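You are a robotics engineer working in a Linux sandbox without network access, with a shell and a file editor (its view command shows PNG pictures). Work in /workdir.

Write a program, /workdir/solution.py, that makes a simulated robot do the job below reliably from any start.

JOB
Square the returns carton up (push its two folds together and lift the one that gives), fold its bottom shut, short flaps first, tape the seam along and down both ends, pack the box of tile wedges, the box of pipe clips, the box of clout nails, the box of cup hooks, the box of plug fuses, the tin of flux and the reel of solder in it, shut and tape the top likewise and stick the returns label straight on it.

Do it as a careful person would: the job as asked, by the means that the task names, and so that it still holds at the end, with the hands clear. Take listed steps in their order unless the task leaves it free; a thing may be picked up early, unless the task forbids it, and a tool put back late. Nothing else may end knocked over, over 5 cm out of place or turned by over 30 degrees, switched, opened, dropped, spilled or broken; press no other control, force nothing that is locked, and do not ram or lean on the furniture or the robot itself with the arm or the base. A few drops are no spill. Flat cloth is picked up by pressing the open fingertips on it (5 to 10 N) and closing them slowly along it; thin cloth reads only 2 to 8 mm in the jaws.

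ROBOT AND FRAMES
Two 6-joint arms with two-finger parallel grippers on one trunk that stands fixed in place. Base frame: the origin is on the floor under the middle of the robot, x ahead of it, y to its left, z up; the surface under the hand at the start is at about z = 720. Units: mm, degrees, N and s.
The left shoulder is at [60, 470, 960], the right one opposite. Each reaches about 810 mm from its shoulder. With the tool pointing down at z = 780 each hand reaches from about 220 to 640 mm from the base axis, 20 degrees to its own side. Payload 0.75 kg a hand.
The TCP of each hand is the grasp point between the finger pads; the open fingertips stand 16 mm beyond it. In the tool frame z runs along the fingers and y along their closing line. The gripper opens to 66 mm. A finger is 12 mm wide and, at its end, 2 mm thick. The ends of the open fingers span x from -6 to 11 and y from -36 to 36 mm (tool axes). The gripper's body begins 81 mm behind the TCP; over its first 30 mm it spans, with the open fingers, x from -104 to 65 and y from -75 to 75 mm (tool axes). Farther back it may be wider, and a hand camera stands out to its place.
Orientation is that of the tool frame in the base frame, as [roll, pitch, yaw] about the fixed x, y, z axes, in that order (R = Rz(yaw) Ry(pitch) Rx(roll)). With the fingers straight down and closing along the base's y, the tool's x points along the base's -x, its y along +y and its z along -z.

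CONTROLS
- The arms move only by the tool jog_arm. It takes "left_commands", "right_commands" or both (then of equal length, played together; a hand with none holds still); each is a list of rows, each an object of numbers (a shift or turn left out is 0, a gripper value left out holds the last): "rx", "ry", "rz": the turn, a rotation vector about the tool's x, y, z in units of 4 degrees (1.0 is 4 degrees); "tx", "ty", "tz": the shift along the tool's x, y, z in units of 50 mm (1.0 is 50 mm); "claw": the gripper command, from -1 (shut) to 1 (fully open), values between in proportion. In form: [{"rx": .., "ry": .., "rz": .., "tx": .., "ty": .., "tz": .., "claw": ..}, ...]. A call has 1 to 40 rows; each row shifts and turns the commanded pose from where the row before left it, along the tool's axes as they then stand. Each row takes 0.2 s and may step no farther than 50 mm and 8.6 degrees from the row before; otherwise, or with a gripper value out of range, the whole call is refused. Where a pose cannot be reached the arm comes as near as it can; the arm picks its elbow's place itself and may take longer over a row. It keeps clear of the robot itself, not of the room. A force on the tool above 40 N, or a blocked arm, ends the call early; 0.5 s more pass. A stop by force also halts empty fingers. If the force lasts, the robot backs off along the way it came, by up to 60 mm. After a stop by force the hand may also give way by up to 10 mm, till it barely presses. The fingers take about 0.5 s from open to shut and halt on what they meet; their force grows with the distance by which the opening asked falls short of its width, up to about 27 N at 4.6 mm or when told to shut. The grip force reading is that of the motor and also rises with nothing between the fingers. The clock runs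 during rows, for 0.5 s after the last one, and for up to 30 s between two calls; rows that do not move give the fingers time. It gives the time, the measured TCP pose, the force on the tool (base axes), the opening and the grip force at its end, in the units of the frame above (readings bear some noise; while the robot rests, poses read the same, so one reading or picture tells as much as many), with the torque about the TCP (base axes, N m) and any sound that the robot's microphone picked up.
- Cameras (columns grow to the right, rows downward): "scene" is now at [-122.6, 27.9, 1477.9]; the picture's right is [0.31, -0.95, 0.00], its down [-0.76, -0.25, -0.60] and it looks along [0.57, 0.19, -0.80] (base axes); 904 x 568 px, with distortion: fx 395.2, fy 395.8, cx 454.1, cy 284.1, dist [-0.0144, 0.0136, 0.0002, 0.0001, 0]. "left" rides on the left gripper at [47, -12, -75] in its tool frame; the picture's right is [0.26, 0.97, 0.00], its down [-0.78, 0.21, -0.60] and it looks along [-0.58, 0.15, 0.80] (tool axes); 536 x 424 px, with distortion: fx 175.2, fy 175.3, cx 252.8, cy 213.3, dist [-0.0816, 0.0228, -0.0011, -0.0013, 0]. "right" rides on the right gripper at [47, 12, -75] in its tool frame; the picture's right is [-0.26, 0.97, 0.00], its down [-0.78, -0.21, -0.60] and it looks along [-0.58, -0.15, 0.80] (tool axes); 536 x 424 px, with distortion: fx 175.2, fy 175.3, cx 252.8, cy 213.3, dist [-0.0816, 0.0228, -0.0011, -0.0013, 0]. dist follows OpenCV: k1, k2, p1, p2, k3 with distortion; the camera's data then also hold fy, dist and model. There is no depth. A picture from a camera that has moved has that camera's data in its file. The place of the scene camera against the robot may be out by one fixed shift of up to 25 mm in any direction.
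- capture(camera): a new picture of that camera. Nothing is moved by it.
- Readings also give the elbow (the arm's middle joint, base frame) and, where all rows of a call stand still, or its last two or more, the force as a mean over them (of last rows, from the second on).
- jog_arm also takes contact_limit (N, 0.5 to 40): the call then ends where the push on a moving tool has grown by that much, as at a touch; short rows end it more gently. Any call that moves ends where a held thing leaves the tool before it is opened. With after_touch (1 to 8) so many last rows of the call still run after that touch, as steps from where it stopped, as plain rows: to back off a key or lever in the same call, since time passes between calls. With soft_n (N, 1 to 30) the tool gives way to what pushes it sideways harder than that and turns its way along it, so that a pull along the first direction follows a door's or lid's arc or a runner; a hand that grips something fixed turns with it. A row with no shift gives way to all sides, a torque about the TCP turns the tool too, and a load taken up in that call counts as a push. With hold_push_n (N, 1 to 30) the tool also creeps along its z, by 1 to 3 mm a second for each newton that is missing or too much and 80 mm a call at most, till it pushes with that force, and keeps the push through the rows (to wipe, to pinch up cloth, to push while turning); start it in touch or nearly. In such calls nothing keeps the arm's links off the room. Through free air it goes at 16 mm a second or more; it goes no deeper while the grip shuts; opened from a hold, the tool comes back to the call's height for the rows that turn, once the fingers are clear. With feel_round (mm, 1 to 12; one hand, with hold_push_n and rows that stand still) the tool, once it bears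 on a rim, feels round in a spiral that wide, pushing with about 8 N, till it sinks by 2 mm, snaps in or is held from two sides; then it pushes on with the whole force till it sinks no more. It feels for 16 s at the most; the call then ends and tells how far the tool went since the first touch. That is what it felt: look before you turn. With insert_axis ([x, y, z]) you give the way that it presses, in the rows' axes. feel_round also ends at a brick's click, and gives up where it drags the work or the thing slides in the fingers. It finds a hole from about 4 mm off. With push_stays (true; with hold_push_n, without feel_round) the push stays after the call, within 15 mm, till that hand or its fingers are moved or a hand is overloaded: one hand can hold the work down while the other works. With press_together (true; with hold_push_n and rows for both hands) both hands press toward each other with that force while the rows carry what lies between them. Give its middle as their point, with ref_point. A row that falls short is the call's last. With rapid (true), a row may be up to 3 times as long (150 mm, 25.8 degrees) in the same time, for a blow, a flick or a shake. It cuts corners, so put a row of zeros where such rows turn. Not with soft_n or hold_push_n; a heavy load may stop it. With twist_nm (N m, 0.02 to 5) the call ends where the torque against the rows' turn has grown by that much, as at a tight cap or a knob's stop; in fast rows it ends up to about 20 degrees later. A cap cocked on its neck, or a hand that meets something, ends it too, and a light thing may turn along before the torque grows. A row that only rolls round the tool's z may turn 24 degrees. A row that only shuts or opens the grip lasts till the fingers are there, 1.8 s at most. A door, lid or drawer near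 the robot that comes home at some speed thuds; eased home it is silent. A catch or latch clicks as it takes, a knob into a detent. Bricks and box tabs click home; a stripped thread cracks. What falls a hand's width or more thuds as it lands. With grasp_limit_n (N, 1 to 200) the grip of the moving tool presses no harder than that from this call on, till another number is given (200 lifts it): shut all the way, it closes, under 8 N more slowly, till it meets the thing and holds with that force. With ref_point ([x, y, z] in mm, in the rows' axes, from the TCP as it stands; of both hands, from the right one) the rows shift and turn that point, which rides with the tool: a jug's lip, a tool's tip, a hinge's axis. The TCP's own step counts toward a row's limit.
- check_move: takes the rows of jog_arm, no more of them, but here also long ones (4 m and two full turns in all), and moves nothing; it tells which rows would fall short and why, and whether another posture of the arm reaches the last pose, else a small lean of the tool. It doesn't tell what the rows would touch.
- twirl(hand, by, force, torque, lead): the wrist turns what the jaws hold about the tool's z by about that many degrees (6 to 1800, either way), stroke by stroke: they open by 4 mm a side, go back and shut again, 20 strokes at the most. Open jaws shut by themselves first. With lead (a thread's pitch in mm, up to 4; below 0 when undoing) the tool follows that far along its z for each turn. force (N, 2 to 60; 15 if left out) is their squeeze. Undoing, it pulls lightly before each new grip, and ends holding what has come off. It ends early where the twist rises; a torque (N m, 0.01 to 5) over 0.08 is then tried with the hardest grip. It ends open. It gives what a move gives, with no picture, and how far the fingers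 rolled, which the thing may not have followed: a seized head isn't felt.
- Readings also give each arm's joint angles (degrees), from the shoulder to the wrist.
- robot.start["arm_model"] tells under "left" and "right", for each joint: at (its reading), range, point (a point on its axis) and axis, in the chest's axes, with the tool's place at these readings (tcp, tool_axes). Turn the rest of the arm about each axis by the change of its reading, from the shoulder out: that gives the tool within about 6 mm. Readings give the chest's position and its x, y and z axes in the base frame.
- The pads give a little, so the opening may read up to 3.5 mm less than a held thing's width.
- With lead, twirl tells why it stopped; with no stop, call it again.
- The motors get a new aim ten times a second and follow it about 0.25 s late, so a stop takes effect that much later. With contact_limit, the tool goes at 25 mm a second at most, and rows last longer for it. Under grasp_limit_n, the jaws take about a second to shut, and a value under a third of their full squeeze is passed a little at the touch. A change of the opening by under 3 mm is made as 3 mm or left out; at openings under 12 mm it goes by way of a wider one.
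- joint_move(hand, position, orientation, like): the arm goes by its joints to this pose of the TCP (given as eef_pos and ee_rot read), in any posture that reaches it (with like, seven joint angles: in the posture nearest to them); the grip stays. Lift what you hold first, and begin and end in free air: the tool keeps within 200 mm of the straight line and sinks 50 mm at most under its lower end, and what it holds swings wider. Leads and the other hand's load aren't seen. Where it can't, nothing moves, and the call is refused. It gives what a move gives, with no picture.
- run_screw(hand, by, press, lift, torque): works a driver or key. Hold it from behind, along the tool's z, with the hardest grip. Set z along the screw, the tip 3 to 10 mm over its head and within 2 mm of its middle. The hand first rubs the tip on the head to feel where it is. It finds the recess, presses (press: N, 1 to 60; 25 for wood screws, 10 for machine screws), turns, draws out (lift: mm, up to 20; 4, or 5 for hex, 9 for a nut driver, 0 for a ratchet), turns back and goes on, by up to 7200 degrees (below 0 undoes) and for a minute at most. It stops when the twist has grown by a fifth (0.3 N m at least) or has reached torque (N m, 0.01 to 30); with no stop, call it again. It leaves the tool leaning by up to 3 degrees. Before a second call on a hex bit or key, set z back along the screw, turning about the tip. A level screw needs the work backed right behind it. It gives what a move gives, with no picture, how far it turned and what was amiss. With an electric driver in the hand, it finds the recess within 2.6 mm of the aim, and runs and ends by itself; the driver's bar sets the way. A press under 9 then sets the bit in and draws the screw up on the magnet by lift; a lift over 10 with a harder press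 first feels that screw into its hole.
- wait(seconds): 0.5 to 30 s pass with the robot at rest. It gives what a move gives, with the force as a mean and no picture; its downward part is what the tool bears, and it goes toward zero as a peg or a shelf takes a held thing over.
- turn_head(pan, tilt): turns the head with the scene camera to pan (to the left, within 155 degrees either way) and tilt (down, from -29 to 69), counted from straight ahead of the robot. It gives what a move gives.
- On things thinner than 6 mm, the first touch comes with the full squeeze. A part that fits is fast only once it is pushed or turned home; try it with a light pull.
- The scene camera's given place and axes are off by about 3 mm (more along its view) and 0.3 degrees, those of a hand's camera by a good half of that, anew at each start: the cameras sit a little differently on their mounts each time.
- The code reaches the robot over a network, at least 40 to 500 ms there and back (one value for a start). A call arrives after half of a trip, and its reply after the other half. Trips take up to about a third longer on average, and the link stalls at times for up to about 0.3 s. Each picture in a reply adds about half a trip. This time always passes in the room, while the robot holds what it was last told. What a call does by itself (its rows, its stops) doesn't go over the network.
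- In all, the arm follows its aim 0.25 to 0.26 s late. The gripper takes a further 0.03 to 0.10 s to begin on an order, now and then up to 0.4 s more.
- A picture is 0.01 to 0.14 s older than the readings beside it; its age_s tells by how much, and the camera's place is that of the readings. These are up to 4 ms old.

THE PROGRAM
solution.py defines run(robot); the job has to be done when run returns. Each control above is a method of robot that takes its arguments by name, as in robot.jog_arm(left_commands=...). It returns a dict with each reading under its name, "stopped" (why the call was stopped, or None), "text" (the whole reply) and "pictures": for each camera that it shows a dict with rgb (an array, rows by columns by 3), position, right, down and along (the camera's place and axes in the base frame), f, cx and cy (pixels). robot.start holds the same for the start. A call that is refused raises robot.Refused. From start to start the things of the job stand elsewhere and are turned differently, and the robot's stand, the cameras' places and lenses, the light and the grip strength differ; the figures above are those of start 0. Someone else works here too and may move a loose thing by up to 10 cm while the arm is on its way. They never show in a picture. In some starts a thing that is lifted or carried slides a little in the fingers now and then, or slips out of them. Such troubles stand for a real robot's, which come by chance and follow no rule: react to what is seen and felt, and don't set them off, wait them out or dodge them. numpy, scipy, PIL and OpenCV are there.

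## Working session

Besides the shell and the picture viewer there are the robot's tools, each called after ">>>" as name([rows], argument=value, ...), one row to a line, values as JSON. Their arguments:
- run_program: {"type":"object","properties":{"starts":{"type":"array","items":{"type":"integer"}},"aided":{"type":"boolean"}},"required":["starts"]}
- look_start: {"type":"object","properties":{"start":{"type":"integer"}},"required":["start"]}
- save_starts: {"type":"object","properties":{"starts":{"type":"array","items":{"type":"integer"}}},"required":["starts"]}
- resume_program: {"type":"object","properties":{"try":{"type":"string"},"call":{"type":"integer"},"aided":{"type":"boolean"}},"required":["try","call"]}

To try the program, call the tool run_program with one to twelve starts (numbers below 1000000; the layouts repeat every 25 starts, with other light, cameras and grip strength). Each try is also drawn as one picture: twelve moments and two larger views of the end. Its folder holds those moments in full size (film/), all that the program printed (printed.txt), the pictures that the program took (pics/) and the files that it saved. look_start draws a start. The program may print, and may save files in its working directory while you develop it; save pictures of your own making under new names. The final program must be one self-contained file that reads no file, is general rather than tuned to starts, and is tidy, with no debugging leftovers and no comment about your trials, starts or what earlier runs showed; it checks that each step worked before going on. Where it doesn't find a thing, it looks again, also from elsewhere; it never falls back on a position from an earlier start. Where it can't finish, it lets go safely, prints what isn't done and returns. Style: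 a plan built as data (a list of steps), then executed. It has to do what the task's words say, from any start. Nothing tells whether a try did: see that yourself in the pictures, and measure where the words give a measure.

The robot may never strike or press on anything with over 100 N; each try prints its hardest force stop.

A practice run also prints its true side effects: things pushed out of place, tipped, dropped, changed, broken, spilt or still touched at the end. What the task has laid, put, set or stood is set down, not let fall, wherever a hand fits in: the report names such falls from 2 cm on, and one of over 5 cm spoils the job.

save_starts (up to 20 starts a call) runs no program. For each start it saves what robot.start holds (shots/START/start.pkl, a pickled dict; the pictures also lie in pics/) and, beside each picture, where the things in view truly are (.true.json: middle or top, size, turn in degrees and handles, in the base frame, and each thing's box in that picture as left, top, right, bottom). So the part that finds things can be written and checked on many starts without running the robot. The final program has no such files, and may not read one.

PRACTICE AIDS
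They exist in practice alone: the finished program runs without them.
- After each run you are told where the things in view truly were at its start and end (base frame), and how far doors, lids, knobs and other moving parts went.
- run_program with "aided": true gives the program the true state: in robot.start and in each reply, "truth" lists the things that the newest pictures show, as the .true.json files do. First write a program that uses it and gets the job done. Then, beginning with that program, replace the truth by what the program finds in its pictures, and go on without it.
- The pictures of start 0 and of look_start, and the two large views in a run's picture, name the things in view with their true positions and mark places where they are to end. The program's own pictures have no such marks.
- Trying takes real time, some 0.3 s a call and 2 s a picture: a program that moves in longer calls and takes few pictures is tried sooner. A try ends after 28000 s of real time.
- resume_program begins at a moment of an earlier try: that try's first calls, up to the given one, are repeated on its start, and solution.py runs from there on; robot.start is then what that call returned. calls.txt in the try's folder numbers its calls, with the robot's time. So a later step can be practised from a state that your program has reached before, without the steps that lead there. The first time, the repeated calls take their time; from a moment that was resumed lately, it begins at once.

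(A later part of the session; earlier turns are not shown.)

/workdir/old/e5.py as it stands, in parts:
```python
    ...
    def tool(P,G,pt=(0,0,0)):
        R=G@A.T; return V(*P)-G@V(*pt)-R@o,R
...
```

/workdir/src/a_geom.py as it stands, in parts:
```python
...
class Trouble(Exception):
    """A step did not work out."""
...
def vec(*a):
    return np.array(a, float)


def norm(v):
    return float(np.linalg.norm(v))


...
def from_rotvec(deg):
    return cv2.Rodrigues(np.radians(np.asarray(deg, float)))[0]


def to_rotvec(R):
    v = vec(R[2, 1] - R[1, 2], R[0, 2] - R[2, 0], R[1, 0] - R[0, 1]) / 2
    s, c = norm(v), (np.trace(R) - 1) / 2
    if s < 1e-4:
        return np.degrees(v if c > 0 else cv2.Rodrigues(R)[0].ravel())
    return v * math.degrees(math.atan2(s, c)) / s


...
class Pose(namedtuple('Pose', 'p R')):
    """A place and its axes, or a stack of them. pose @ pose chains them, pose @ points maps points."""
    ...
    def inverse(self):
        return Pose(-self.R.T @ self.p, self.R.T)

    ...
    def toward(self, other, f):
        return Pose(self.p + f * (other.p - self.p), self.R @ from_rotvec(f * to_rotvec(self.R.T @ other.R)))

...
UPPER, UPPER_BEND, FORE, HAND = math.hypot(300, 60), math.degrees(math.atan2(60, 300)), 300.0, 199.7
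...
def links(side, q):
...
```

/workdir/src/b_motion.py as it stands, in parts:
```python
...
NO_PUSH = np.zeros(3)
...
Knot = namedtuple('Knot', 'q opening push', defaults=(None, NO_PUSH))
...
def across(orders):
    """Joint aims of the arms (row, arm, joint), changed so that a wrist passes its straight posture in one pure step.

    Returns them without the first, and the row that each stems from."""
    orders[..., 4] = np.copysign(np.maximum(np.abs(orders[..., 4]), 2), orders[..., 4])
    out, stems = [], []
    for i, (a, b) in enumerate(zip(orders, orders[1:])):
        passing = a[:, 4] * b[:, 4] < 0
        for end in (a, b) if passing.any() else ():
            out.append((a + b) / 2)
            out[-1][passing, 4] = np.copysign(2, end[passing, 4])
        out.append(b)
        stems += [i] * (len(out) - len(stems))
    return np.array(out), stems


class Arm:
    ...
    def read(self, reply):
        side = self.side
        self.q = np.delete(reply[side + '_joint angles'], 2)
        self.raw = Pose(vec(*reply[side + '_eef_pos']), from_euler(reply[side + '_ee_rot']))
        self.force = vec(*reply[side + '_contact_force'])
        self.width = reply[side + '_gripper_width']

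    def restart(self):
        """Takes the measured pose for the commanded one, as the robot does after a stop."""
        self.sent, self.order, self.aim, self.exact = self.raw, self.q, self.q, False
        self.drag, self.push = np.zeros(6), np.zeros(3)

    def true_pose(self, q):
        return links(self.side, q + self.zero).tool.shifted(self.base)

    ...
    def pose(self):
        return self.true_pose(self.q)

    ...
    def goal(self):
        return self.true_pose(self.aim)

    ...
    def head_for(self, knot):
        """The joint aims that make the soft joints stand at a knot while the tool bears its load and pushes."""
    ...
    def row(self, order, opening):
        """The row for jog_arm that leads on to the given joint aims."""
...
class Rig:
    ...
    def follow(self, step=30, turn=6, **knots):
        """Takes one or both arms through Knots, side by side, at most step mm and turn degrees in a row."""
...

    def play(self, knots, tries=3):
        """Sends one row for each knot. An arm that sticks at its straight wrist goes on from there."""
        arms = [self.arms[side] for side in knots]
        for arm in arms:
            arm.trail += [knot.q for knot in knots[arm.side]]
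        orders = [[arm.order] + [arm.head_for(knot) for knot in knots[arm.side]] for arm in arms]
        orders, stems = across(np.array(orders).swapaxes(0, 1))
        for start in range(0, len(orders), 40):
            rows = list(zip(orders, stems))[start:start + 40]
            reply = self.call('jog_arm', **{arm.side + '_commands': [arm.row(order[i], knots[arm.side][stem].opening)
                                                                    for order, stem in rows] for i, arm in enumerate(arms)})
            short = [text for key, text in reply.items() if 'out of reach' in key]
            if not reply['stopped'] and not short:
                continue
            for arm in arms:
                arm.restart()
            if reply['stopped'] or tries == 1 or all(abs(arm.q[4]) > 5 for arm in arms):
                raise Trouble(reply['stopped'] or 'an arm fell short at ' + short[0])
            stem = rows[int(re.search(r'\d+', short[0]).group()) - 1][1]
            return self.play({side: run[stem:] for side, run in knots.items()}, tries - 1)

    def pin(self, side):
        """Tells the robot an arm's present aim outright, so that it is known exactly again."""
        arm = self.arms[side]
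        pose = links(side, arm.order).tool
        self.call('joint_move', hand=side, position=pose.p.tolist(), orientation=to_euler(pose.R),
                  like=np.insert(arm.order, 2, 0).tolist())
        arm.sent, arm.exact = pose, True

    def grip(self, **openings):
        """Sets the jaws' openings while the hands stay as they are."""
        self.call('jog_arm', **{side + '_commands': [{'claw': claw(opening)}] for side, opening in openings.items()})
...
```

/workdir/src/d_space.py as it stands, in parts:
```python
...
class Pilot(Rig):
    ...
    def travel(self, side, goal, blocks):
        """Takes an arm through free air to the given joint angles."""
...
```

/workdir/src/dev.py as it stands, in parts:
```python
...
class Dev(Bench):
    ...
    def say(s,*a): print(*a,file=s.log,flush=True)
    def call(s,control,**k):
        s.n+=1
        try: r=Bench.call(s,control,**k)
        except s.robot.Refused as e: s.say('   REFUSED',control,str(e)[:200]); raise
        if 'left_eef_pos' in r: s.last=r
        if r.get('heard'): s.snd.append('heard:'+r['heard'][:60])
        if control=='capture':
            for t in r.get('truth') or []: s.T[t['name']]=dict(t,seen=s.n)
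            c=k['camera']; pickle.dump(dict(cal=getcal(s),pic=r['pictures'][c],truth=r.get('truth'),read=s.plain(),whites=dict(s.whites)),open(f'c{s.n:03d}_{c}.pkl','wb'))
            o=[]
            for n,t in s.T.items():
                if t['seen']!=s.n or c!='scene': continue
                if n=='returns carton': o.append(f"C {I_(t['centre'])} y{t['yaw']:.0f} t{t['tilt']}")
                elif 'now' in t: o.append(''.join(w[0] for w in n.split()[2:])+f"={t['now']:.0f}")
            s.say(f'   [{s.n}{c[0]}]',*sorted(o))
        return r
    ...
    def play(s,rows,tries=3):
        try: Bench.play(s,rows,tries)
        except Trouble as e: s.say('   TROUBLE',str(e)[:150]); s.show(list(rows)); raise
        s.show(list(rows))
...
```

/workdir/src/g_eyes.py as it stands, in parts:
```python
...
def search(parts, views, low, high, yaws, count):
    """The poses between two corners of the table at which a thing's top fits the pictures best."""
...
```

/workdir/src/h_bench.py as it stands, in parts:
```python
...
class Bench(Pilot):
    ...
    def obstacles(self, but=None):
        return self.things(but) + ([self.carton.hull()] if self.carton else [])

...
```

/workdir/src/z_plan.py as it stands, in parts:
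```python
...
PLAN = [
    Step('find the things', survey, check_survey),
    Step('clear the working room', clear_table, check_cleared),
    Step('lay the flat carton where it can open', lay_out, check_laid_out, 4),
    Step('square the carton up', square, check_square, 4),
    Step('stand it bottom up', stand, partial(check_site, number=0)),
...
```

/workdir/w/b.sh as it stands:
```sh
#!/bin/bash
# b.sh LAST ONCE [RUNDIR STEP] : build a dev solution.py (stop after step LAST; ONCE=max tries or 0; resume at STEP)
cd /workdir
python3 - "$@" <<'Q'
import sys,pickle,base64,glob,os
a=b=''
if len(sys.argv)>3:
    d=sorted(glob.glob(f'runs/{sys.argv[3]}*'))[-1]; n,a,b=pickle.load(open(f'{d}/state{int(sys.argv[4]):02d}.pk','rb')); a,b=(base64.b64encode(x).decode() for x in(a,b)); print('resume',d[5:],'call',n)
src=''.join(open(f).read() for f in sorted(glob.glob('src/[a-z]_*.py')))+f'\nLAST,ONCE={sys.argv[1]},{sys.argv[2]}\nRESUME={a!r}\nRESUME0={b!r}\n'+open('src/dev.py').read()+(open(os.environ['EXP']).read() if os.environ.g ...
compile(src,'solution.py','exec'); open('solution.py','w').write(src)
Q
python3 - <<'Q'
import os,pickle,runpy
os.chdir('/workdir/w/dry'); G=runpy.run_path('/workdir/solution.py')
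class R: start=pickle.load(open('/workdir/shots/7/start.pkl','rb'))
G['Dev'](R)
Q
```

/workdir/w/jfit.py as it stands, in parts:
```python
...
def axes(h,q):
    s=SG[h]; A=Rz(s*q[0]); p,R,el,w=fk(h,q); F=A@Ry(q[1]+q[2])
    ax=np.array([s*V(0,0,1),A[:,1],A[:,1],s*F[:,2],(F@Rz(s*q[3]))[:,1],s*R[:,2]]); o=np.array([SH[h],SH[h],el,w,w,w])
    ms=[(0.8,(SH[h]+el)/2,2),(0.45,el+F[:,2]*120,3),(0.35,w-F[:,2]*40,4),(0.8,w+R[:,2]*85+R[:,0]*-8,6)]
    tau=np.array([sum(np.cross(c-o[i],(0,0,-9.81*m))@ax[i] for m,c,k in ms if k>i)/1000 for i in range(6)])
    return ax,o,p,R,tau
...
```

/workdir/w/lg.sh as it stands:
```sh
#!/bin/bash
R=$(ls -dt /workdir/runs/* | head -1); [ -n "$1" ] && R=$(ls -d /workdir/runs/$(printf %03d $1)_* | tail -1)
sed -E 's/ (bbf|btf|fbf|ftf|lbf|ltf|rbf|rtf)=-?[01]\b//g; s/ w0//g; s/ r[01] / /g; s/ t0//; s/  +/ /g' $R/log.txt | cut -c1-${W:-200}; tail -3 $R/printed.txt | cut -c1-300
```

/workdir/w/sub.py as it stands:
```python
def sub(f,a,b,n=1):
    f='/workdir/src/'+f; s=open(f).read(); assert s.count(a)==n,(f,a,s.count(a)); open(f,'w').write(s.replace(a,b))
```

```bash
cd /workdir; export OMP_NUM_THREADS=1 OPENBLAS_NUM_THREADS=1; cat > x/a.py <<'E'

def exp(b):
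    a=b.right; Q=vec(10,10,100,20,14,90)
    for miss in (1.0,1.5,2.5,0.7):
        b.travel('right',Q,b.obstacles()); b.pin('right'); b.follow(right=[Knot(Q+(0,0,0,0,-4,0))]); b.say('ref e',np.round(a.pose.p-a.goal.p,1))
        o0=a.order.copy(); P0=links('right',o0).tool; P1=links('right',o0-(0,0,0,0,2*o0[4],0)).tool
        k=links('right',o0); side=np.cross(k.axes[4],k.axes[3]); W=k.wrist
        rows=[]; sents=[]
        for f in np.linspace(0,1,6)[1:]:
            R=from_rotvec(side*2*miss*min(f*2,1)/2)@P0.toward(P1,f).R; P=Pose(W+R[:,2]*HAND,R); d=a.sent.inverse()@P; a.sent=P; sents.append(P)
            rows.append(dict(zip(('tx','ty','tz','rx','ry','rz'),[*(d.p/50).tolist(),*(to_rotvec(d.R)/4).tolist()])))
        r=b.call('jog_arm',right_commands=rows); b.say(miss,{k:v for k,v in r.items() if 'reach' in k or k=='stopped'}); b.say(r['text'][:500] if miss==1 else '')
        b.say('q',np.round(a.q,1),'raw vs sents',[np.round(a.raw.p-s.p) for s in sents])
        p=a.raw; b.call('jog_arm',right_commands=[{'tx':0}]*2); b.say('after zero row',np.round(a.raw.p-p.p,1),np.round(a.q,1))
        b.say(b.call('check_move',right_commands=[{'tx':0}])['text'][:400])
        a.restart(); b.follow(right=[Knot(Q+(0,0,0,0,20*np.sign(a.q[4])-14,0))]); b.say('then e',np.round(a.pose.p-a.goal.p,1),np.round(a.q-a.aim,1))
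PLAN[6]=PLAN[6]._replace(act=exp,check=lambda b:0)
E
EXP=x/a.py w/b.sh 6 1 066 6
```

```text
resume 066_start7 call 143
```

>>> resume_program(try="066_start7", call=143)

```text
start 7: the program ran to its end; ended at 486 s after 28 calls; force stops 0; side effects: none; picture: runs/070_start7/film.png
truly, at the start (base frame, mm): returns carton middle [390.0, -75.0, 722.0], turned -90.0 degrees; box of tile wedges middle [391.0, 173.0, 738.0], turned -16.0 degrees; returns carton inside top [345.0, -75.0, 808.0], turned -90.0 degrees; box of pipe clips middle [247.0, 144.0, 737.0], turned -10.0 degrees; box of clout nails middle [556.0, 247.0, 736.0], turned 45.0 degrees; box of cup hooks middle [244.0, 295.0, 734.0], turned -54.0 degrees; box of plug fuses middle [572.0, -89.0, 731.0], turned -177.0 degrees; tin of flux middle [621.0, 72.0, 737.0], turned -66.0 degrees; reel of solder middle [452.0, 312.0, 734.0], turned -78.0 degrees; returns label middle [615.0, -395.0, 795.0], turned -90.0 degrees; returns carton front bottom flap middle [296.0, -75.0, 722.0], turned to 0.0 degrees (shut 90.0, open 0.0); returns carton left bottom flap middle [300.0, -40.0, 729.0], turned to 0.0 degrees (shut 90.0, open 0.0); returns carton left wall middle [390.0, -40.0, 729.0], turned to 2.0 degrees (shut 90.0, open 0.0); returns carton back bottom flap middle [296.0, -245.0, 732.0], turned to 0.0 degrees (shut 90.0, open 0.0); returns carton back wall middle [390.0, -245.0, 732.0], turned to 178.0 degrees (shut 90.0, open 0.0); returns carton left top flap middle [480.0, -40.0, 729.0], turned to 0.0 degrees (shut 90.0, open 0.0)
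truly, at the end (base frame, mm): returns carton middle [419.0, 5.0, 856.0], turned 163.0 degrees; box of tile wedges middle [393.0, 181.0, 738.0], turned -16.0 degrees; returns carton inside top [395.0, -78.0, 901.0], turned 163.0 degrees; box of pipe clips middle [363.0, 275.0, 737.0], turned -34.0 degrees; box of clout nails middle [556.0, 247.0, 736.0], turned 45.0 degrees; box of cup hooks middle [244.0, 295.0, 734.0], turned -54.0 degrees; box of plug fuses middle [305.0, -460.0, 731.0], turned -178.0 degrees; tin of flux middle [621.0, 72.0, 737.0], turned -66.0 degrees; reel of solder middle [452.0, 312.0, 734.0], turned -78.0 degrees; returns label middle [615.0, -395.0, 795.0], turned -90.0 degrees; label feeder middle [641.0, -395.0, 757.0], turned -90.0 degrees; returns carton left bottom flap middle [469.0, -99.0, 902.0], turned to 91.9 degrees (shut 90.0, open 0.0); returns carton back bottom flap middle [376.0, -127.0, 933.0], turned to 53.4 degrees (shut 90.0, open 0.0)
truly, parts that move: returns carton front bottom flap turns from 90 (shut) to 0 (open) degrees: 0 at the start, 0 to 0 on the way, 0 at the end; returns carton left bottom flap turns from 90 (shut) to 0 (open) degrees: 0 at the start, 0 to 91.9 on the way, 91.9 at the end; returns carton left wall turns from 90 (shut) to 0 (open) degrees: 2 at the start, 2 to 88.7 on the way, 88.7 at the end; returns carton back bottom flap turns from 90 (shut) to 0 (open) degrees: 0 at the start, 0 to 53.4 on the way, 53.4 at the end; returns carton back wall turns from 90 (shut) to 0 (open) degrees: 178 at the start, 91.3 to 178 on the way, 91.3 at the end; returns carton left top flap turns from 90 (shut) to 0 (open) degrees: 0 at the start, 0 to 0 on the way, -0 at the end; returns carton back top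 flap turns from 90 (shut) to 0 (open) degrees: 0.1 at the start, 0.1 to 0.1 on the way, 0.1 at the end; returns carton right bottom flap turns from 90 (shut) to 0 (open) degrees: 88.9 at the start, 88.9 to 88.9 on the way, 88.9 at the end
done
```

```bash
cd /workdir; cut -c1-520 runs/070_start7/log.txt | head -70
```

```text
== 6 tape the bottom n=143 t=453 cpu=1
144 travel R 605,-345,1028 e 0,2,-1 r0 F -4,-1,0 w0
146 exp R 614,-346,1040 e 1,3,0 r0 F -3,0,1 w0
ref e [ 0.5  2.6 -0.3]
1.0 {'stopped': None, 'right hand out of reach, approached as far as the arm can': "row 3 (row 3: the arm can't take that pose from this posture; short by 11.0 mm and 3.0 degrees)"}
t: 461.3
left_eef_pos: [308.5, 467.2, 1051.9]
left_ee_rot: [180.0, -0.2, 179.9]
left_contact_force: [1.5, -0.3, 0.2]
left_torque: [-0.01, -0.07, -0.01]
left_gripper_width: 0.0
left_grasp_force: 24.2
left_joint angles: [0.6, -20.7, 0.0, 112.7, 0.0, 88.3, 0.4]
left_elbow: [10.0, 470.9, 1261.9]
right_eef_pos: [630.7, -368.7, 1069.6]
right_ee_rot: [113.0, -19.2, 92.3]
right_contact_force: [-3.9, -0.1, 0.7]
right_torque: [0.03, 0.09, 0.0]
right_gripper_width: 0.0
right_grasp_force: 22.6
right_joint a
q [ 10.   10.2  99.6   8.6   1.8 102. ] raw vs sents [array([ 4., -5.,  2.]), array([-1., -0., -9.]), array([ -6.,   4., -21.]), array([-10.,   8., -33.]), array([-13.,  12., -46.])]
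after zero row [0.2 0.  0.2] [ 10.   10.2  99.6   8.5   1.8 102. ]
every row is in reach
150 exp R 595,-344,1019 e 3,-1,5 r1 F 4,1,-1 w0
then e [ 2.7 -0.9  5.2] [ 0.  -0.1 -0.5 -1.  -0.3  1. ]
151 travel R 607,-346,1035 e 2,1,6 r1 F 5,1,0 w0
153 exp R 612,-348,1041 e -2,1,1 r0 F 3,0,0 w0
ref e [-1.5  1.2  1.2]
1.5 {'stopped': None, 'right hand out of reach, approached as far as the arm can': "row 3 (row 3: the arm can't take that pose from this posture; short by 12.0 mm and 3.0 degrees)"}

q [  9.9   9.7 100.7   4.3   1.9 105.9] raw vs sents [array([ 6., -5., -4.]), array([  1.,   1., -15.]), array([ -4.,   6., -27.]), array([ -8.,  10., -39.]), array([-11.,  14., -51.])]
after zero row [0.2 0.  0.9] [  9.9   9.7 100.7   4.8   1.6 105.4]
every row is in reach
157 exp R 593,-343,1023 e 2,0,9 r1 F -1,0,-2 w0
then e [ 1.5 -0.   9.2] [ 0.  -0.6 -0.4 -0.1 -0.2  0. ]
158 travel R 608,-347,1042 e 2,0,13 r1 F -2,1,-1 w0
160 exp R 615,-347,1046 e 2,2,6 r1 F -1,-1,1 w0
ref e [1.7 1.9 6.2]
2.5 {'stopped': None, 'right hand out of reach, approached as far as the arm can': "row 3 (row 3: the arm can't take that pose from this posture; short by 11.0 mm and 3.0 degrees)"}

q [  9.6  10.1  99.3  -6.5   2.1 116.8] raw vs sents [array([ 6., -8.,  5.]), array([ 1., -1., -6.]), array([ -4.,   4., -17.]), array([ -8.,   8., -30.]), array([-11.,  13., -42.])]
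after zero row [ 0.  -0.2 -0.1] [  9.6  10.1  99.3  -7.3   2.1 117.2]
every row is in reach
164 exp R 593,-343,1015 e 1,0,1 r1 F 5,0,-1 w0
then e [1.3 0.2 1.1] [-0.1  0.1 -0.2  0.9 -0.1 -1.3]
165 travel R 604,-345,1029 e -1,1,0 r0 F 5,1,0 w0
167 exp R 611,-349,1037 e -2,0,-3 r1 F 4,0,0 w0
ref e [-2.1  0.5 -2.8]
0.7 {'stopped': None}

q [ 10.    9.8 100.6  22.6  -9.4  87.1] raw vs sents [array([ 18., -17.,  32.]), array([ 13., -12.,  21.]), array([ 8., -8.,  9.]), array([ 4., -4., -3.]), array([  1.,   0., -16.])]
after zero row [ 0.  -0.3  0.1] [ 10.    9.8 100.6  23.2  -9.5  86.8]
every row is in reach
171 exp R 647,-372,1143 e 1,1,8 r1 F 0,1,-2 w0
then e [0.8 0.8 7.9] [ 0.  -0.2 -0.8 -0.3  0.3  0.6]
== end n=171 t=486 cpu=1
!! done
```

```bash
cd /workdir; export OMP_NUM_THREADS=1 OPENBLAS_NUM_THREADS=1; python3 - <<'E'
exec(open('/workdir/w/sub.py').read())
s=open('src/b_motion.py').read()
a=s.index("    def play(self, knots, tries=3):"); b=s.index("    def pin(self, side):")
s=s[:a]+'''    def play(self, knots, tries=3):
        """Sends one row for each knot. An arm that sticks at its straight wrist is bent through it from where it is."""
        arms = [self.arms[side] for side in knots]
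        for arm in arms:
            arm.trail += [knot.q for knot in knots[arm.side]]
        orders = [[arm.order] + [arm.head_for(knot) for knot in knots[arm.side]] for arm in arms]
        rows = across(np.array(orders).swapaxes(0, 1))
        while rows:
            passed = [[arm.order for arm in arms]] + [order for order, _ in rows[:40]]
            reply = self.call('jog_arm', **{arm.side + '_commands': [arm.row(order[i], knots[arm.side][stem].opening)
                                                                    for order, stem in rows[:40]] for i, arm in enumerate(arms)})
            short = {key.split()[0]: text for key, text in reply.items() if 'out of reach' in key}
            if reply['stopped']:
                for arm in arms:
                    arm.restart()
                raise Trouble(reply['stopped'])
            if not short:
                rows = rows[40:]
                continue
            number, tries = min(int(re.search(r'\\d+', text).group()) for text in short.values()), tries - 1
            for arm, before, after in zip(arms, passed[number - 1], passed[number]):
                arm.fall_short(before, after, short.get(arm.side, ''))
            if not tries or any(abs(self.arms[side].q[4]) > 5 for side in short):
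                for arm in arms:
                    arm.aim, arm.push = arm.q, NO_PUSH
                raise Trouble('an arm fell short at ' + ' and '.join(short.values()))
            through = np.array([arm.order for arm in arms])
            through[:, 4] = passed[number][:, 4]
            rows = [(through, rows[number - 1][1])] + rows[number - 1:]

'''+s[b:]
open('src/b_motion.py','w').write(s)
sub('b_motion.py','''    def true_pose(self, q):''','''    def fall_short(self, before, after, text):
        """Works out what stays commanded when a row between two joint aims ends as a reply's text tells."""
        short = re.search(r'short by ([\\d.]+)', text)
        length = norm(links(self.side, before).tool.p - links(self.side, after).tool.p) + 1e-6
        self.order = after + min(float(short.group(1)) / length if short else 0, 1) * (before - after)
        if short and abs(self.q[4]) < 5:
            self.order += (self.q[3] - self.order[3]) * vec(0, 0, 0, 1, 0, -1)
        self.sent, self.exact = links(self.side, self.order).tool, False

    def true_pose(self, q):''')
sub('b_motion.py','''    Returns them without the first, and the row that each stems from."""''','''    Returns all but the first, each with the number of the row that it stems from."""''')
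sub('b_motion.py',"    return np.array(out), stems","    return list(zip(out, stems))")
E
cat > x/a.py <<'E'

def exp(b):
    a=b.right; Q=vec(10,10,100,20,14,90)
    for miss in (1.0,1.5,2.5,-1,-2):
        b.travel('right',Q,b.obstacles()); b.pin('right'); b.follow(right=[Knot(Q+(0,0,0,0,-4,0))]); b.say('ref e',np.round(a.pose.p-a.goal.p,1))
        k=links('right',a.order); R=from_rotvec(np.cross(k.axes[4],k.axes[3])*miss)@k.tool.R; d=a.sent.inverse()@Pose(k.wrist+R[:,2]*HAND,R)
        b.call('jog_arm',right_commands=[dict(zip(('tx','ty','tz','rx','ry','rz'),[*(d.p/50).tolist(),*(to_rotvec(d.R)/4).tolist()]))])
        n=b.n; b.follow(right=[Knot(Q-(0,0,0,0,30,0))]); b.say(miss,'calls',b.n-n,'then e',np.round(a.pose.p-a.goal.p,1),np.round(a.q-a.aim,1))
PLAN[6]=PLAN[6]._replace(act=exp,check=lambda b:0)
E
python3 - <<'E'
exec(open('/workdir/w/sub.py').read())
sub('dev.py',"        if r.get('heard'): s.snd","        s.snd+=['SHORT '+v[:6]+v[-32:] for k_,v in r.items() if 'out of reach' in k_]\n        if r.get('heard'): s.snd")
E
EXP=x/a.py w/b.sh 6 1 066 6
```

```text
resume 066_start7 call 143
```

>>> resume_program(try="066_start7", call=143)

```text
start 7: the program ran to its end; ended at 494 s after 25 calls; force stops 0; side effects: none; picture: runs/071_start7/film.png
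truly, at the start (base frame, mm): returns carton middle [390.0, -75.0, 722.0], turned -90.0 degrees; box of tile wedges middle [391.0, 173.0, 738.0], turned -16.0 degrees; returns carton inside top [345.0, -75.0, 808.0], turned -90.0 degrees; box of pipe clips middle [247.0, 144.0, 737.0], turned -10.0 degrees; box of clout nails middle [556.0, 247.0, 736.0], turned 45.0 degrees; box of cup hooks middle [244.0, 295.0, 734.0], turned -54.0 degrees; box of plug fuses middle [572.0, -89.0, 731.0], turned -177.0 degrees; tin of flux middle [621.0, 72.0, 737.0], turned -66.0 degrees; reel of solder middle [452.0, 312.0, 734.0], turned -78.0 degrees; returns label middle [615.0, -395.0, 795.0], turned -90.0 degrees; returns carton front bottom flap middle [296.0, -75.0, 722.0], turned to 0.0 degrees (shut 90.0, open 0.0); returns carton left bottom flap middle [300.0, -40.0, 729.0], turned to 0.0 degrees (shut 90.0, open 0.0); returns carton left wall middle [390.0, -40.0, 729.0], turned to 2.0 degrees (shut 90.0, open 0.0); returns carton back bottom flap middle [296.0, -245.0, 732.0], turned to 0.0 degrees (shut 90.0, open 0.0); returns carton back wall middle [390.0, -245.0, 732.0], turned to 178.0 degrees (shut 90.0, open 0.0); returns carton left top flap middle [480.0, -40.0, 729.0], turned to 0.0 degrees (shut 90.0, open 0.0)
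truly, at the end (base frame, mm): returns carton middle [419.0, 5.0, 856.0], turned 163.0 degrees; box of tile wedges middle [393.0, 181.0, 738.0], turned -16.0 degrees; returns carton inside top [395.0, -78.0, 901.0], turned 163.0 degrees; box of pipe clips middle [363.0, 275.0, 737.0], turned -34.0 degrees; box of clout nails middle [556.0, 247.0, 736.0], turned 45.0 degrees; box of cup hooks middle [244.0, 295.0, 734.0], turned -54.0 degrees; box of plug fuses middle [305.0, -460.0, 731.0], turned -178.0 degrees; tin of flux middle [621.0, 72.0, 737.0], turned -66.0 degrees; reel of solder middle [452.0, 312.0, 734.0], turned -78.0 degrees; returns label middle [615.0, -395.0, 795.0], turned -90.0 degrees; red tape gun middle [424.0, -523.0, 749.0], turned 5.0 degrees; returns carton back bottom flap middle [376.0, -127.0, 933.0], turned to 53.4 degrees (shut 90.0, open 0.0); returns carton back wall middle [366.0, -160.0, 856.0], turned to 91.3 degrees (shut 90.0, open 0.0); returns carton back top flap middle [366.0, -160.0, 763.0], turned to 0.1 degrees (shut 90.0, open 0.0); returns carton left bottom flap middle [469.0, -99.0, 902.0], turned to 91.9 degrees (shut 90.0, open 0.0); returns carton right bottom flap middle [317.0, -56.0, 904.0], turned to 88.9 degrees (shut 90.0, open 0.0)
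truly, parts that move: returns carton front bottom flap turns from 90 (shut) to 0 (open) degrees: 0 at the start, 0 to 0 on the way, 0 at the end; returns carton left bottom flap turns from 90 (shut) to 0 (open) degrees: 0 at the start, 0 to 91.9 on the way, 91.9 at the end; returns carton left wall turns from 90 (shut) to 0 (open) degrees: 2 at the start, 2 to 88.7 on the way, 88.7 at the end; returns carton back bottom flap turns from 90 (shut) to 0 (open) degrees: 0 at the start, 0 to 53.4 on the way, 53.4 at the end; returns carton back wall turns from 90 (shut) to 0 (open) degrees: 178 at the start, 91.3 to 178 on the way, 91.3 at the end; returns carton left top flap turns from 90 (shut) to 0 (open) degrees: 0 at the start, 0 to 0 on the way, -0 at the end; returns carton back top flap turns from 90 (shut) to 0 (open) degrees: 0.1 at the start, 0.1 to 0.1 on the way, 0.1 at the end; returns carton right bottom flap turns from 90 (shut) to 0 (open) degrees: 88.9 at the start, 88.9 to 88.9 on the way, 88.9 at the end
tape the bottom: an arm fell short at row 1 (row 1: joint 6 at its end (1 is at the shoulder); short by 6.0 mm and 2.0 degrees)
FAILED at 6
```

```bash
cd /workdir; cut -c1-320 runs/071_start7/log.txt | head -70
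```

```text
== 6 tape the bottom n=143 t=453 cpu=1
144 travel R 605,-345,1029 e 0,2,0 r0 F -4,-1,0 w0
146 exp R 614,-346,1041 e 1,3,1 r1 F 0,0,1 w0
ref e [1.  3.1 1.1]
149 exp R 646,-370,1122 e 1,-1,0 r1 F 0,0,1 w0 SHORT row 3 hort by 10.0 mm and 3.0 degrees)
1.0 calls 2 then e [ 1.4 -0.8 -0.1] [ 0.   0.2 -0.4  1.5  0.3 -0.9]
150 travel R 605,-348,1027 e 0,-1,-2 r1 F -2,0,-1 w0
152 exp R 614,-348,1041 e 1,1,0 r0 F -3,0,0 w0
ref e [1.1 0.8 0.4]
155 exp R 647,-373,1122 e 2,-4,0 r1 F 0,0,0 w0 SHORT row 3 hort by 12.0 mm and 3.0 degrees)
1.5 calls 2 then e [ 2.  -3.7  0.2] [-0.4  0.2 -0.4  0.2  0.3  0.3]
156 travel R 609,-349,1030 e 3,-3,1 r1 F 1,0,1 w0
158 exp R 615,-349,1040 e 2,0,0 r1 F -1,-2,0 w0
ref e [1.8 0.4 0.2]
   TROUBLE an arm fell short at row 1 (row 1: joint 6 at its end (1 is at the shoulder); short by 6.0 mm and 2.0 degrees)
162 exp R 635,-360,1077 e 0,0,0 r0 F -2,-1,0 w0 SHORT row 3 hort by 10.0 mm and 3.0 degrees) SHORT row 4 hort by 13.0 mm and 4.0 degrees) SHORT row 1 short by 6.0 mm and 2.0 degrees)
!! tape the bottom: an arm fell short at row 1 (row 1: joint 6 at its end (1 is at the shoulder); short by 6.0 mm and 2.0 degrees)
163 back_out R 604,-359,1021 e -1,-13,-8 r4 Q0,0,-1,-10,4,10 F 0,0,-1 w0
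164 back_out L 302,471,1055 e -5,-2,0 r0 F -2,-1,-1 w0
165 travel R 308,-474,1069 e -4,0,15 r4 F 2,0,1 w0
!! FAILED at 6
167 back_out R 311,-475,1054 e -2,-1,1 r1 F 3,0,1 w0
168 back_out L 302,471,1055 e -5,-2,0 r0 F 0,0,0 w0
```

```bash
cd /workdir; export OMP_NUM_THREADS=1 OPENBLAS_NUM_THREADS=1; w/b.sh 20 1 066 6
```

```text
resume 066_start7 call 143
```

>>> resume_program(try="066_start7", call=143, aided=true)

```text
start 7: the program ran to its end; ended at 830 s after 127 calls; force stops 0; side effects: none; picture: runs/072_start7/film.png
truly, at the start (base frame, mm): returns carton middle [390.0, -75.0, 722.0], turned -90.0 degrees; box of tile wedges middle [391.0, 173.0, 738.0], turned -16.0 degrees; returns carton inside top [345.0, -75.0, 808.0], turned -90.0 degrees; box of pipe clips middle [247.0, 144.0, 737.0], turned -10.0 degrees; box of clout nails middle [556.0, 247.0, 736.0], turned 45.0 degrees; box of cup hooks middle [244.0, 295.0, 734.0], turned -54.0 degrees; box of plug fuses middle [572.0, -89.0, 731.0], turned -177.0 degrees; tin of flux middle [621.0, 72.0, 737.0], turned -66.0 degrees; reel of solder middle [452.0, 312.0, 734.0], turned -78.0 degrees; returns label middle [615.0, -395.0, 795.0], turned -90.0 degrees; returns carton front bottom flap middle [296.0, -75.0, 722.0], turned to 0.0 degrees (shut 90.0, open 0.0); returns carton left bottom flap middle [300.0, -40.0, 729.0], turned to 0.0 degrees (shut 90.0, open 0.0); returns carton left wall middle [390.0, -40.0, 729.0], turned to 2.0 degrees (shut 90.0, open 0.0); returns carton back bottom flap middle [296.0, -245.0, 732.0], turned to 0.0 degrees (shut 90.0, open 0.0); returns carton back wall middle [390.0, -245.0, 732.0], turned to 178.0 degrees (shut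 90.0, open 0.0); returns carton left top flap middle [480.0, -40.0, 729.0], turned to 0.0 degrees (shut 90.0, open 0.0)
truly, at the end (base frame, mm): returns carton middle [383.0, 52.0, 773.0], turned -20.0 degrees; box of tile wedges middle [402.0, -92.0, 745.0], turned 162.0 degrees; returns carton inside top [353.0, -29.0, 728.0], turned -20.0 degrees; box of pipe clips middle [428.0, -11.0, 745.0], turned -21.0 degrees; box of clout nails middle [333.0, -62.0, 742.0], turned -20.0 degrees; box of cup hooks middle [357.0, 9.0, 740.0], turned -19.0 degrees; box of plug fuses middle [397.0, -75.0, 774.0], turned 157.0 degrees; tin of flux middle [621.0, 72.0, 737.0], turned -66.0 degrees; reel of solder middle [452.0, 312.0, 734.0], turned -78.0 degrees; returns label middle [615.0, -395.0, 795.0], turned -90.0 degrees; red tape gun middle [426.0, -523.0, 749.0], turned 3.0 degrees; returns carton back top flap middle [326.0, -111.0, 866.0], turned to 0.5 degrees (shut 90.0, open 0.0); label feeder middle [641.0, -395.0, 757.0], turned -90.0 degrees
truly, parts that move: returns carton front bottom flap turns from 90 (shut) to 0 (open) degrees: 0 at the start, 0 to 90.3 on the way, 90.2 at the end; returns carton left bottom flap turns from 90 (shut) to 0 (open) degrees: 0 at the start, 0 to 91.9 on the way, 89.9 at the end; returns carton left wall turns from 90 (shut) to 0 (open) degrees: 2 at the start, 2 to 88.7 on the way, 88.7 at the end; returns carton back bottom flap turns from 90 (shut) to 0 (open) degrees: 0 at the start, 0 to 90.3 on the way, 89.9 at the end; returns carton back wall turns from 90 (shut) to 0 (open) degrees: 178 at the start, 91.3 to 178 on the way, 91.3 at the end; returns carton left top flap turns from 90 (shut) to 0 (open) degrees: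 0 at the start, 0 to 0 on the way, 0 at the end; returns carton back top flap turns from 90 (shut) to 0 (open) degrees: 0.1 at the start, 0.1 to 0.5 on the way, 0.5 at the end; returns carton right bottom flap turns from 90 (shut) to 0 (open) degrees: 88.9 at the start, 88.9 to 90.8 on the way, 90 at the end
pack the box of plug fuses: the box of plug fuses lies outside the carton
FAILED at 12
```

```bash
cd /workdir; w/lg.sh | grep -v 'travel\|feel_t\|back_out' | head -150
```

```text
== 6 tape the bottom n=143 t=453 cpu=1
 [144s] C 419,5,856 y163 t90 bbf=53 bw=91 lbf=92 rbf=89
 carton 390,-78,163 -> 391,-78,164 q0.85
146 grip L 283,-48,997 e -3,0,0 F -1,3,0 w66
147 tape L 284,-47,917 e -2,0,-3 F 0,-1,16 w66
149 grip R 377,-541,805 e -1,2,-5 F 0,0,0 w50
 [150r]
 hand sees tape gun q0.48 327,-548,5 -> 331,-549,6 err -1,-1,1
151 take_gun R 384,-545,741 e 2,-2,1 F -6,1,15 w50
152 grip R 385,-545,740 e 3,-1,0 F -4,2,8 w22
153 take_gun R 383,-544,808 e 1,-1,-2 F 3,-2,-7 w22
156 tape R 554,-114,1034 e -1,4,-4 F 12,1,-4 w22
158 tape R 338,-53,1056 e 2,-1,-5 F 1,0,2 w22 heard:rip heard:rip, rip
159 tape L 284,-48,918 e -2,0,-2 F -1,1,4 w66
160 tape L 284,-46,957 e -2,1,-3 F 1,-1,-2 w66
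161 tape L 276,26,972 e -1,-2,2 F 0,-4,-1
163 tape L 432,-9,926 e 0,-1,3 F 1,-1,20
165 tape R 126,12,1009 e 2,2,-1 F -6,1,0 w22 heard:rip, rip, rip, rip, rip heard:rip
167 tape R 161,1,1122 e 1,1,-1 F 0,2,-7 w22 heard:rip, snap
168 tape L 432,-8,957 e 0,0,-4 F 1,0,-2
171 put_back R 379,-543,740 e 1,1,0 F -2,1,1 w22
172 put_back R 379,-543,740 e 2,1,0 F -1,2,3 w22
173 grip R 379,-543,741 e 2,0,1 F -2,2,5 w50
174 put_back R 371,-544,817 e 2,0,-1 F 2,0,-3 w50
 [176s] C 419,5,856 y163 t90 bbf=90 bw=91 rbf=91
 carton 391,-78,164 -> 390,-78,163 87,95 q0.86
 cover 1.00
== 7 turn the carton over n=176 t=571 cpu=4
 [177s] C 419,5,856 y163 t90 bbf=90 bw=91 rbf=91
 carton 390,-78,163 -> 390,-79,164 q0.86
179 grip L 433,53,829 e 3,-2,1 F -4,2,2 w66
181 grip R 352,-212,824 e 2,0,-3 F 0,0,1 w66
184 turn_over L 392,107,809 e -1,1,1 F 3,-2,-4 w66 R 300,-150,813 e 2,3,0 F 2,3,-3 w66
 [187s] C 382,56,772 y-20 t90
 carton 345,-25,160 -> 350,-26,160 q0.87
== 8 pack the box of tile wedges n=187 t=619 cpu=5
 [188s] C 382,56,772 y-20 t90
 carton 350,-26,160 -> 349,-26,160 q0.87
 [190l]
 hand sees box of tile wedges q0.10 390,181,163 -> 387,182,164 err -6,1,0
191 convey L 390,180,750 e -3,0,-1 F -2,2,1 w66
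192 grip L 390,179,750 e -3,-1,0 F -2,1,4 w48
193 convey L 392,178,841 e -2,-2,0 F 0,0,-4 w48
196 convey L 383,-73,765 e -1,0,0 F -3,4,2 w48
197 grip L 383,-74,766 e -1,-1,0 F -2,2,2 w58
198 convey L 373,-70,959 e -2,-1,-3 F 1,-1,-2 w58
 [200s] C 382,56,773 y-20 t90
 carton 349,-26,160 -> 350,-26,160 q0.83
 find box of tile wedges 1 False 
== 9 pack the box of pipe clips n=200 t=661 cpu=7
 [201s] C 382,56,773 y-20 t90
 carton 350,-26,160 -> 350,-26,160 q0.83
203 grip L 348,282,837 e 0,0,-1 F 0,0,0 w64
 [204l]
 hand sees box of pipe clips q0.48 355,277,-33 -> 361,276,-34 err -2,1,0
205 convey L 354,283,748 e -1,2,1 F -1,2,2 w64
206 grip L 355,282,749 e 1,1,1 F 0,0,2 w46
207 convey L 355,284,837 e 0,4,-1 Q0,0,0,-9,0,9 F -1,-1,-3 w46
209 convey L 405,-12,768 e 0,0,5 F -3,6,3 w46
210 grip L 406,-12,768 e 1,0,5 F -4,7,3 w56
211 convey L 393,-9,960 e -3,-1,-1 F 2,-6,0 w56
 [213s] C 383,53,772 y-20 t90
 carton 350,-26,160 -> 351,-29,160 q0.70
 carton 350,-26,160 -> 351,-29,160 q0.70
 carton 350,-26,160 -> 350,-29,160 q0.71
 carton 350,-26,160 -> 351,-29,160 q0.70
 carton 350,-26,160 -> 351,-29,160 q0.70
 find box of pipe clips 1 False 
== 10 pack the box of clout nails n=213 t=696 cpu=9
 [214s] C 383,53,772 y-20 t90
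 carton 350,-29,160 -> 351,-29,160 q0.71
 carton 350,-29,160 -> 351,-29,160 q0.71
 carton 350,-29,160 -> 351,-29,160 q0.71
 carton 350,-29,160 -> 351,-29,160 q0.70
 carton 350,-29,160 -> 351,-29,160 q0.71
216 grip L 554,244,838 e 1,-4,0 F 0,1,1 w61
 [217l]
 hand sees box of clout nails q0.53 553,248,45 -> 553,250,44 err -3,3,-1
218 convey L 550,247,749 e -3,-3,1 F 0,0,1 w61
219 grip L 550,247,749 e -3,-3,1 F 0,0,5 w44
220 convey L 549,247,834 e -4,-3,-4 F 1,-1,-5 w44
222 convey L 329,-55,762 e -2,2,0 F -3,5,-1 w44
223 grip L 331,-55,762 e -1,1,0 F 1,-1,0 w52
224 convey L 308,-49,959 e -2,-1,0 F 1,-1,-2 w52
 [226s] C 383,52,773 y-20 t90
 carton 351,-29,160 -> 351,-30,160 q0.70
 carton 351,-29,160 -> 351,-29,160 q0.71
 carton 351,-29,160 -> 351,-29,160 q0.71
 carton 351,-29,160 -> 351,-30,160 q0.70
 carton 351,-29,160 -> 351,-30,160 q0.70
 find box of clout nails 1 False 
== 11 pack the box of cup hooks n=226 t=730 cpu=12
 [227s] C 383,52,773 y-20 t90
 carton 351,-29,160 -> 350,-29,160 q0.70
 carton 351,-29,160 -> 351,-29,160 q0.70
 carton 351,-29,160 -> 351,-29,160 q0.70
 carton 351,-29,160 -> 350,-30,160 q0.70
 carton 351,-29,160 -> 351,-29,160 q0.70
229 grip L 239,293,839 e -2,-1,4 F 0,1,2 w60
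 [230l]
 hand sees box of cup hooks q0.47 240,296,127 -> 240,296,126 err -4,1,0
231 convey L 240,292,746 e -2,-1,1 F 0,1,2 w60
232 grip L 241,293,746 e -1,-1,1 F 0,1,2 w44
233 convey L 239,294,835 e -3,1,1 F 1,0,-4 w44
235 convey L 390,222,747 e -3,1,2 F -2,2,0 w44
236 grip L 391,222,746 e -2,0,1 F 0,-1,0 w53
237 convey L 390,222,835 e -4,0,0 F 0,0,-2 w53
 [239s] C 383,52,773 y-20 t90
 carton 351,-29,160 -> 351,-29,160 q0.70
 carton 351,-29,160 -> 350,-30,160 q0.70
 carton 351,-29,160 -> 351,-29,160 q0.70
 carton 351,-29,160 -> 351,-30,160 q0.70
 carton 351,-29,160 -> 351,-30,160 q0.70
241 grip L 390,219,836 e 0,-5,1 F -3,2,0 w61
 [242l]
 hand sees box of cup hooks q0.31 391,223,-37 -> 389,224,-36 err -2,1,0
243 convey L 385,224,746 e -3,-1,1 F -1,0,2 w61
244 grip L 385,224,745 e -3,-1,0 F 0,0,7 w44
245 convey L 385,223,834 e -3,-1,-1 F 1,0,-5 w44
247 convey L 349,4,760 e -3,-1,1 F -3,5,0 w44
248 grip L 351,4,761 e -1,-1,1 F -2,3,1 w53
249 convey L 328,12,963 e -3,-1,7 F -1,2,-1 w53
 [251s] C 383,52,773 y-20 t90
 carton 351,-29,160 -> 351,-29,160 q0.67
 carton 351,-29,160 -> 351,-29,160 q0.67
 carton 351,-29,160 -> 351,-29,160 q0.67
 carton 351,-29,160 -> 351,-29,160 q0.67
 carton 351,-29,160 -> 351,-30,160 q0.67
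 find box of cup hooks 1 False 
== 12 pack the box of plug fuses n=251 t=788 cpu=16
 [252s] C 383,52,773 y-20 t90
 carton 351,-29,160 -> 351,-29,160 q0.68
 carton 351,-29,160 -> 351,-30,160 q0.68
 carton 351,-29,160 -> 351,-29,160 q0.68
 carton 351,-29,160 -> 351,-30,160 q0.67
 carton 351,-29,160 -> 350,-30,160 q0.67
254 grip R 292,-458,832 e -2,3,-2 Q2,0,0,-8,-1,9 F 1,0,0 w56
 [255r]
 hand sees box of plug fuses q0.71 301,-461,2 -> 303,-459,2 err -2,1,0
257 convey R 294,-457,743 e -2,2,0 F -2,0,3 w56 SHORT row 4 short by 7.0 mm and 2.0 degrees)
258 grip R 296,-457,743 e -1,2,-1 F -1,1,5 w39
259 convey R 298,-458,835 e 2,1,2 F 0,1,-3 w39
261 convey R 388,-67,798 e 1,5,6 F -2,-3,1 w39
262 grip R 388,-67,796 e 2,5,4 F 0,-1,1 w48
263 convey R 370,-63,956 e -2,4,2 F 1,1,-1 w48
 [266s] C 383,52,773 y-20 t90
 carton 351,-29,160 -> 351,-30,160 q0.63
 carton 351,-29,160 -> 351,-29,160 q0.63
 carton 351,-29,160 -> 351,-29,160 q0.63
 carton 351,-29,160 -> 351,-29,160 q0.63
```

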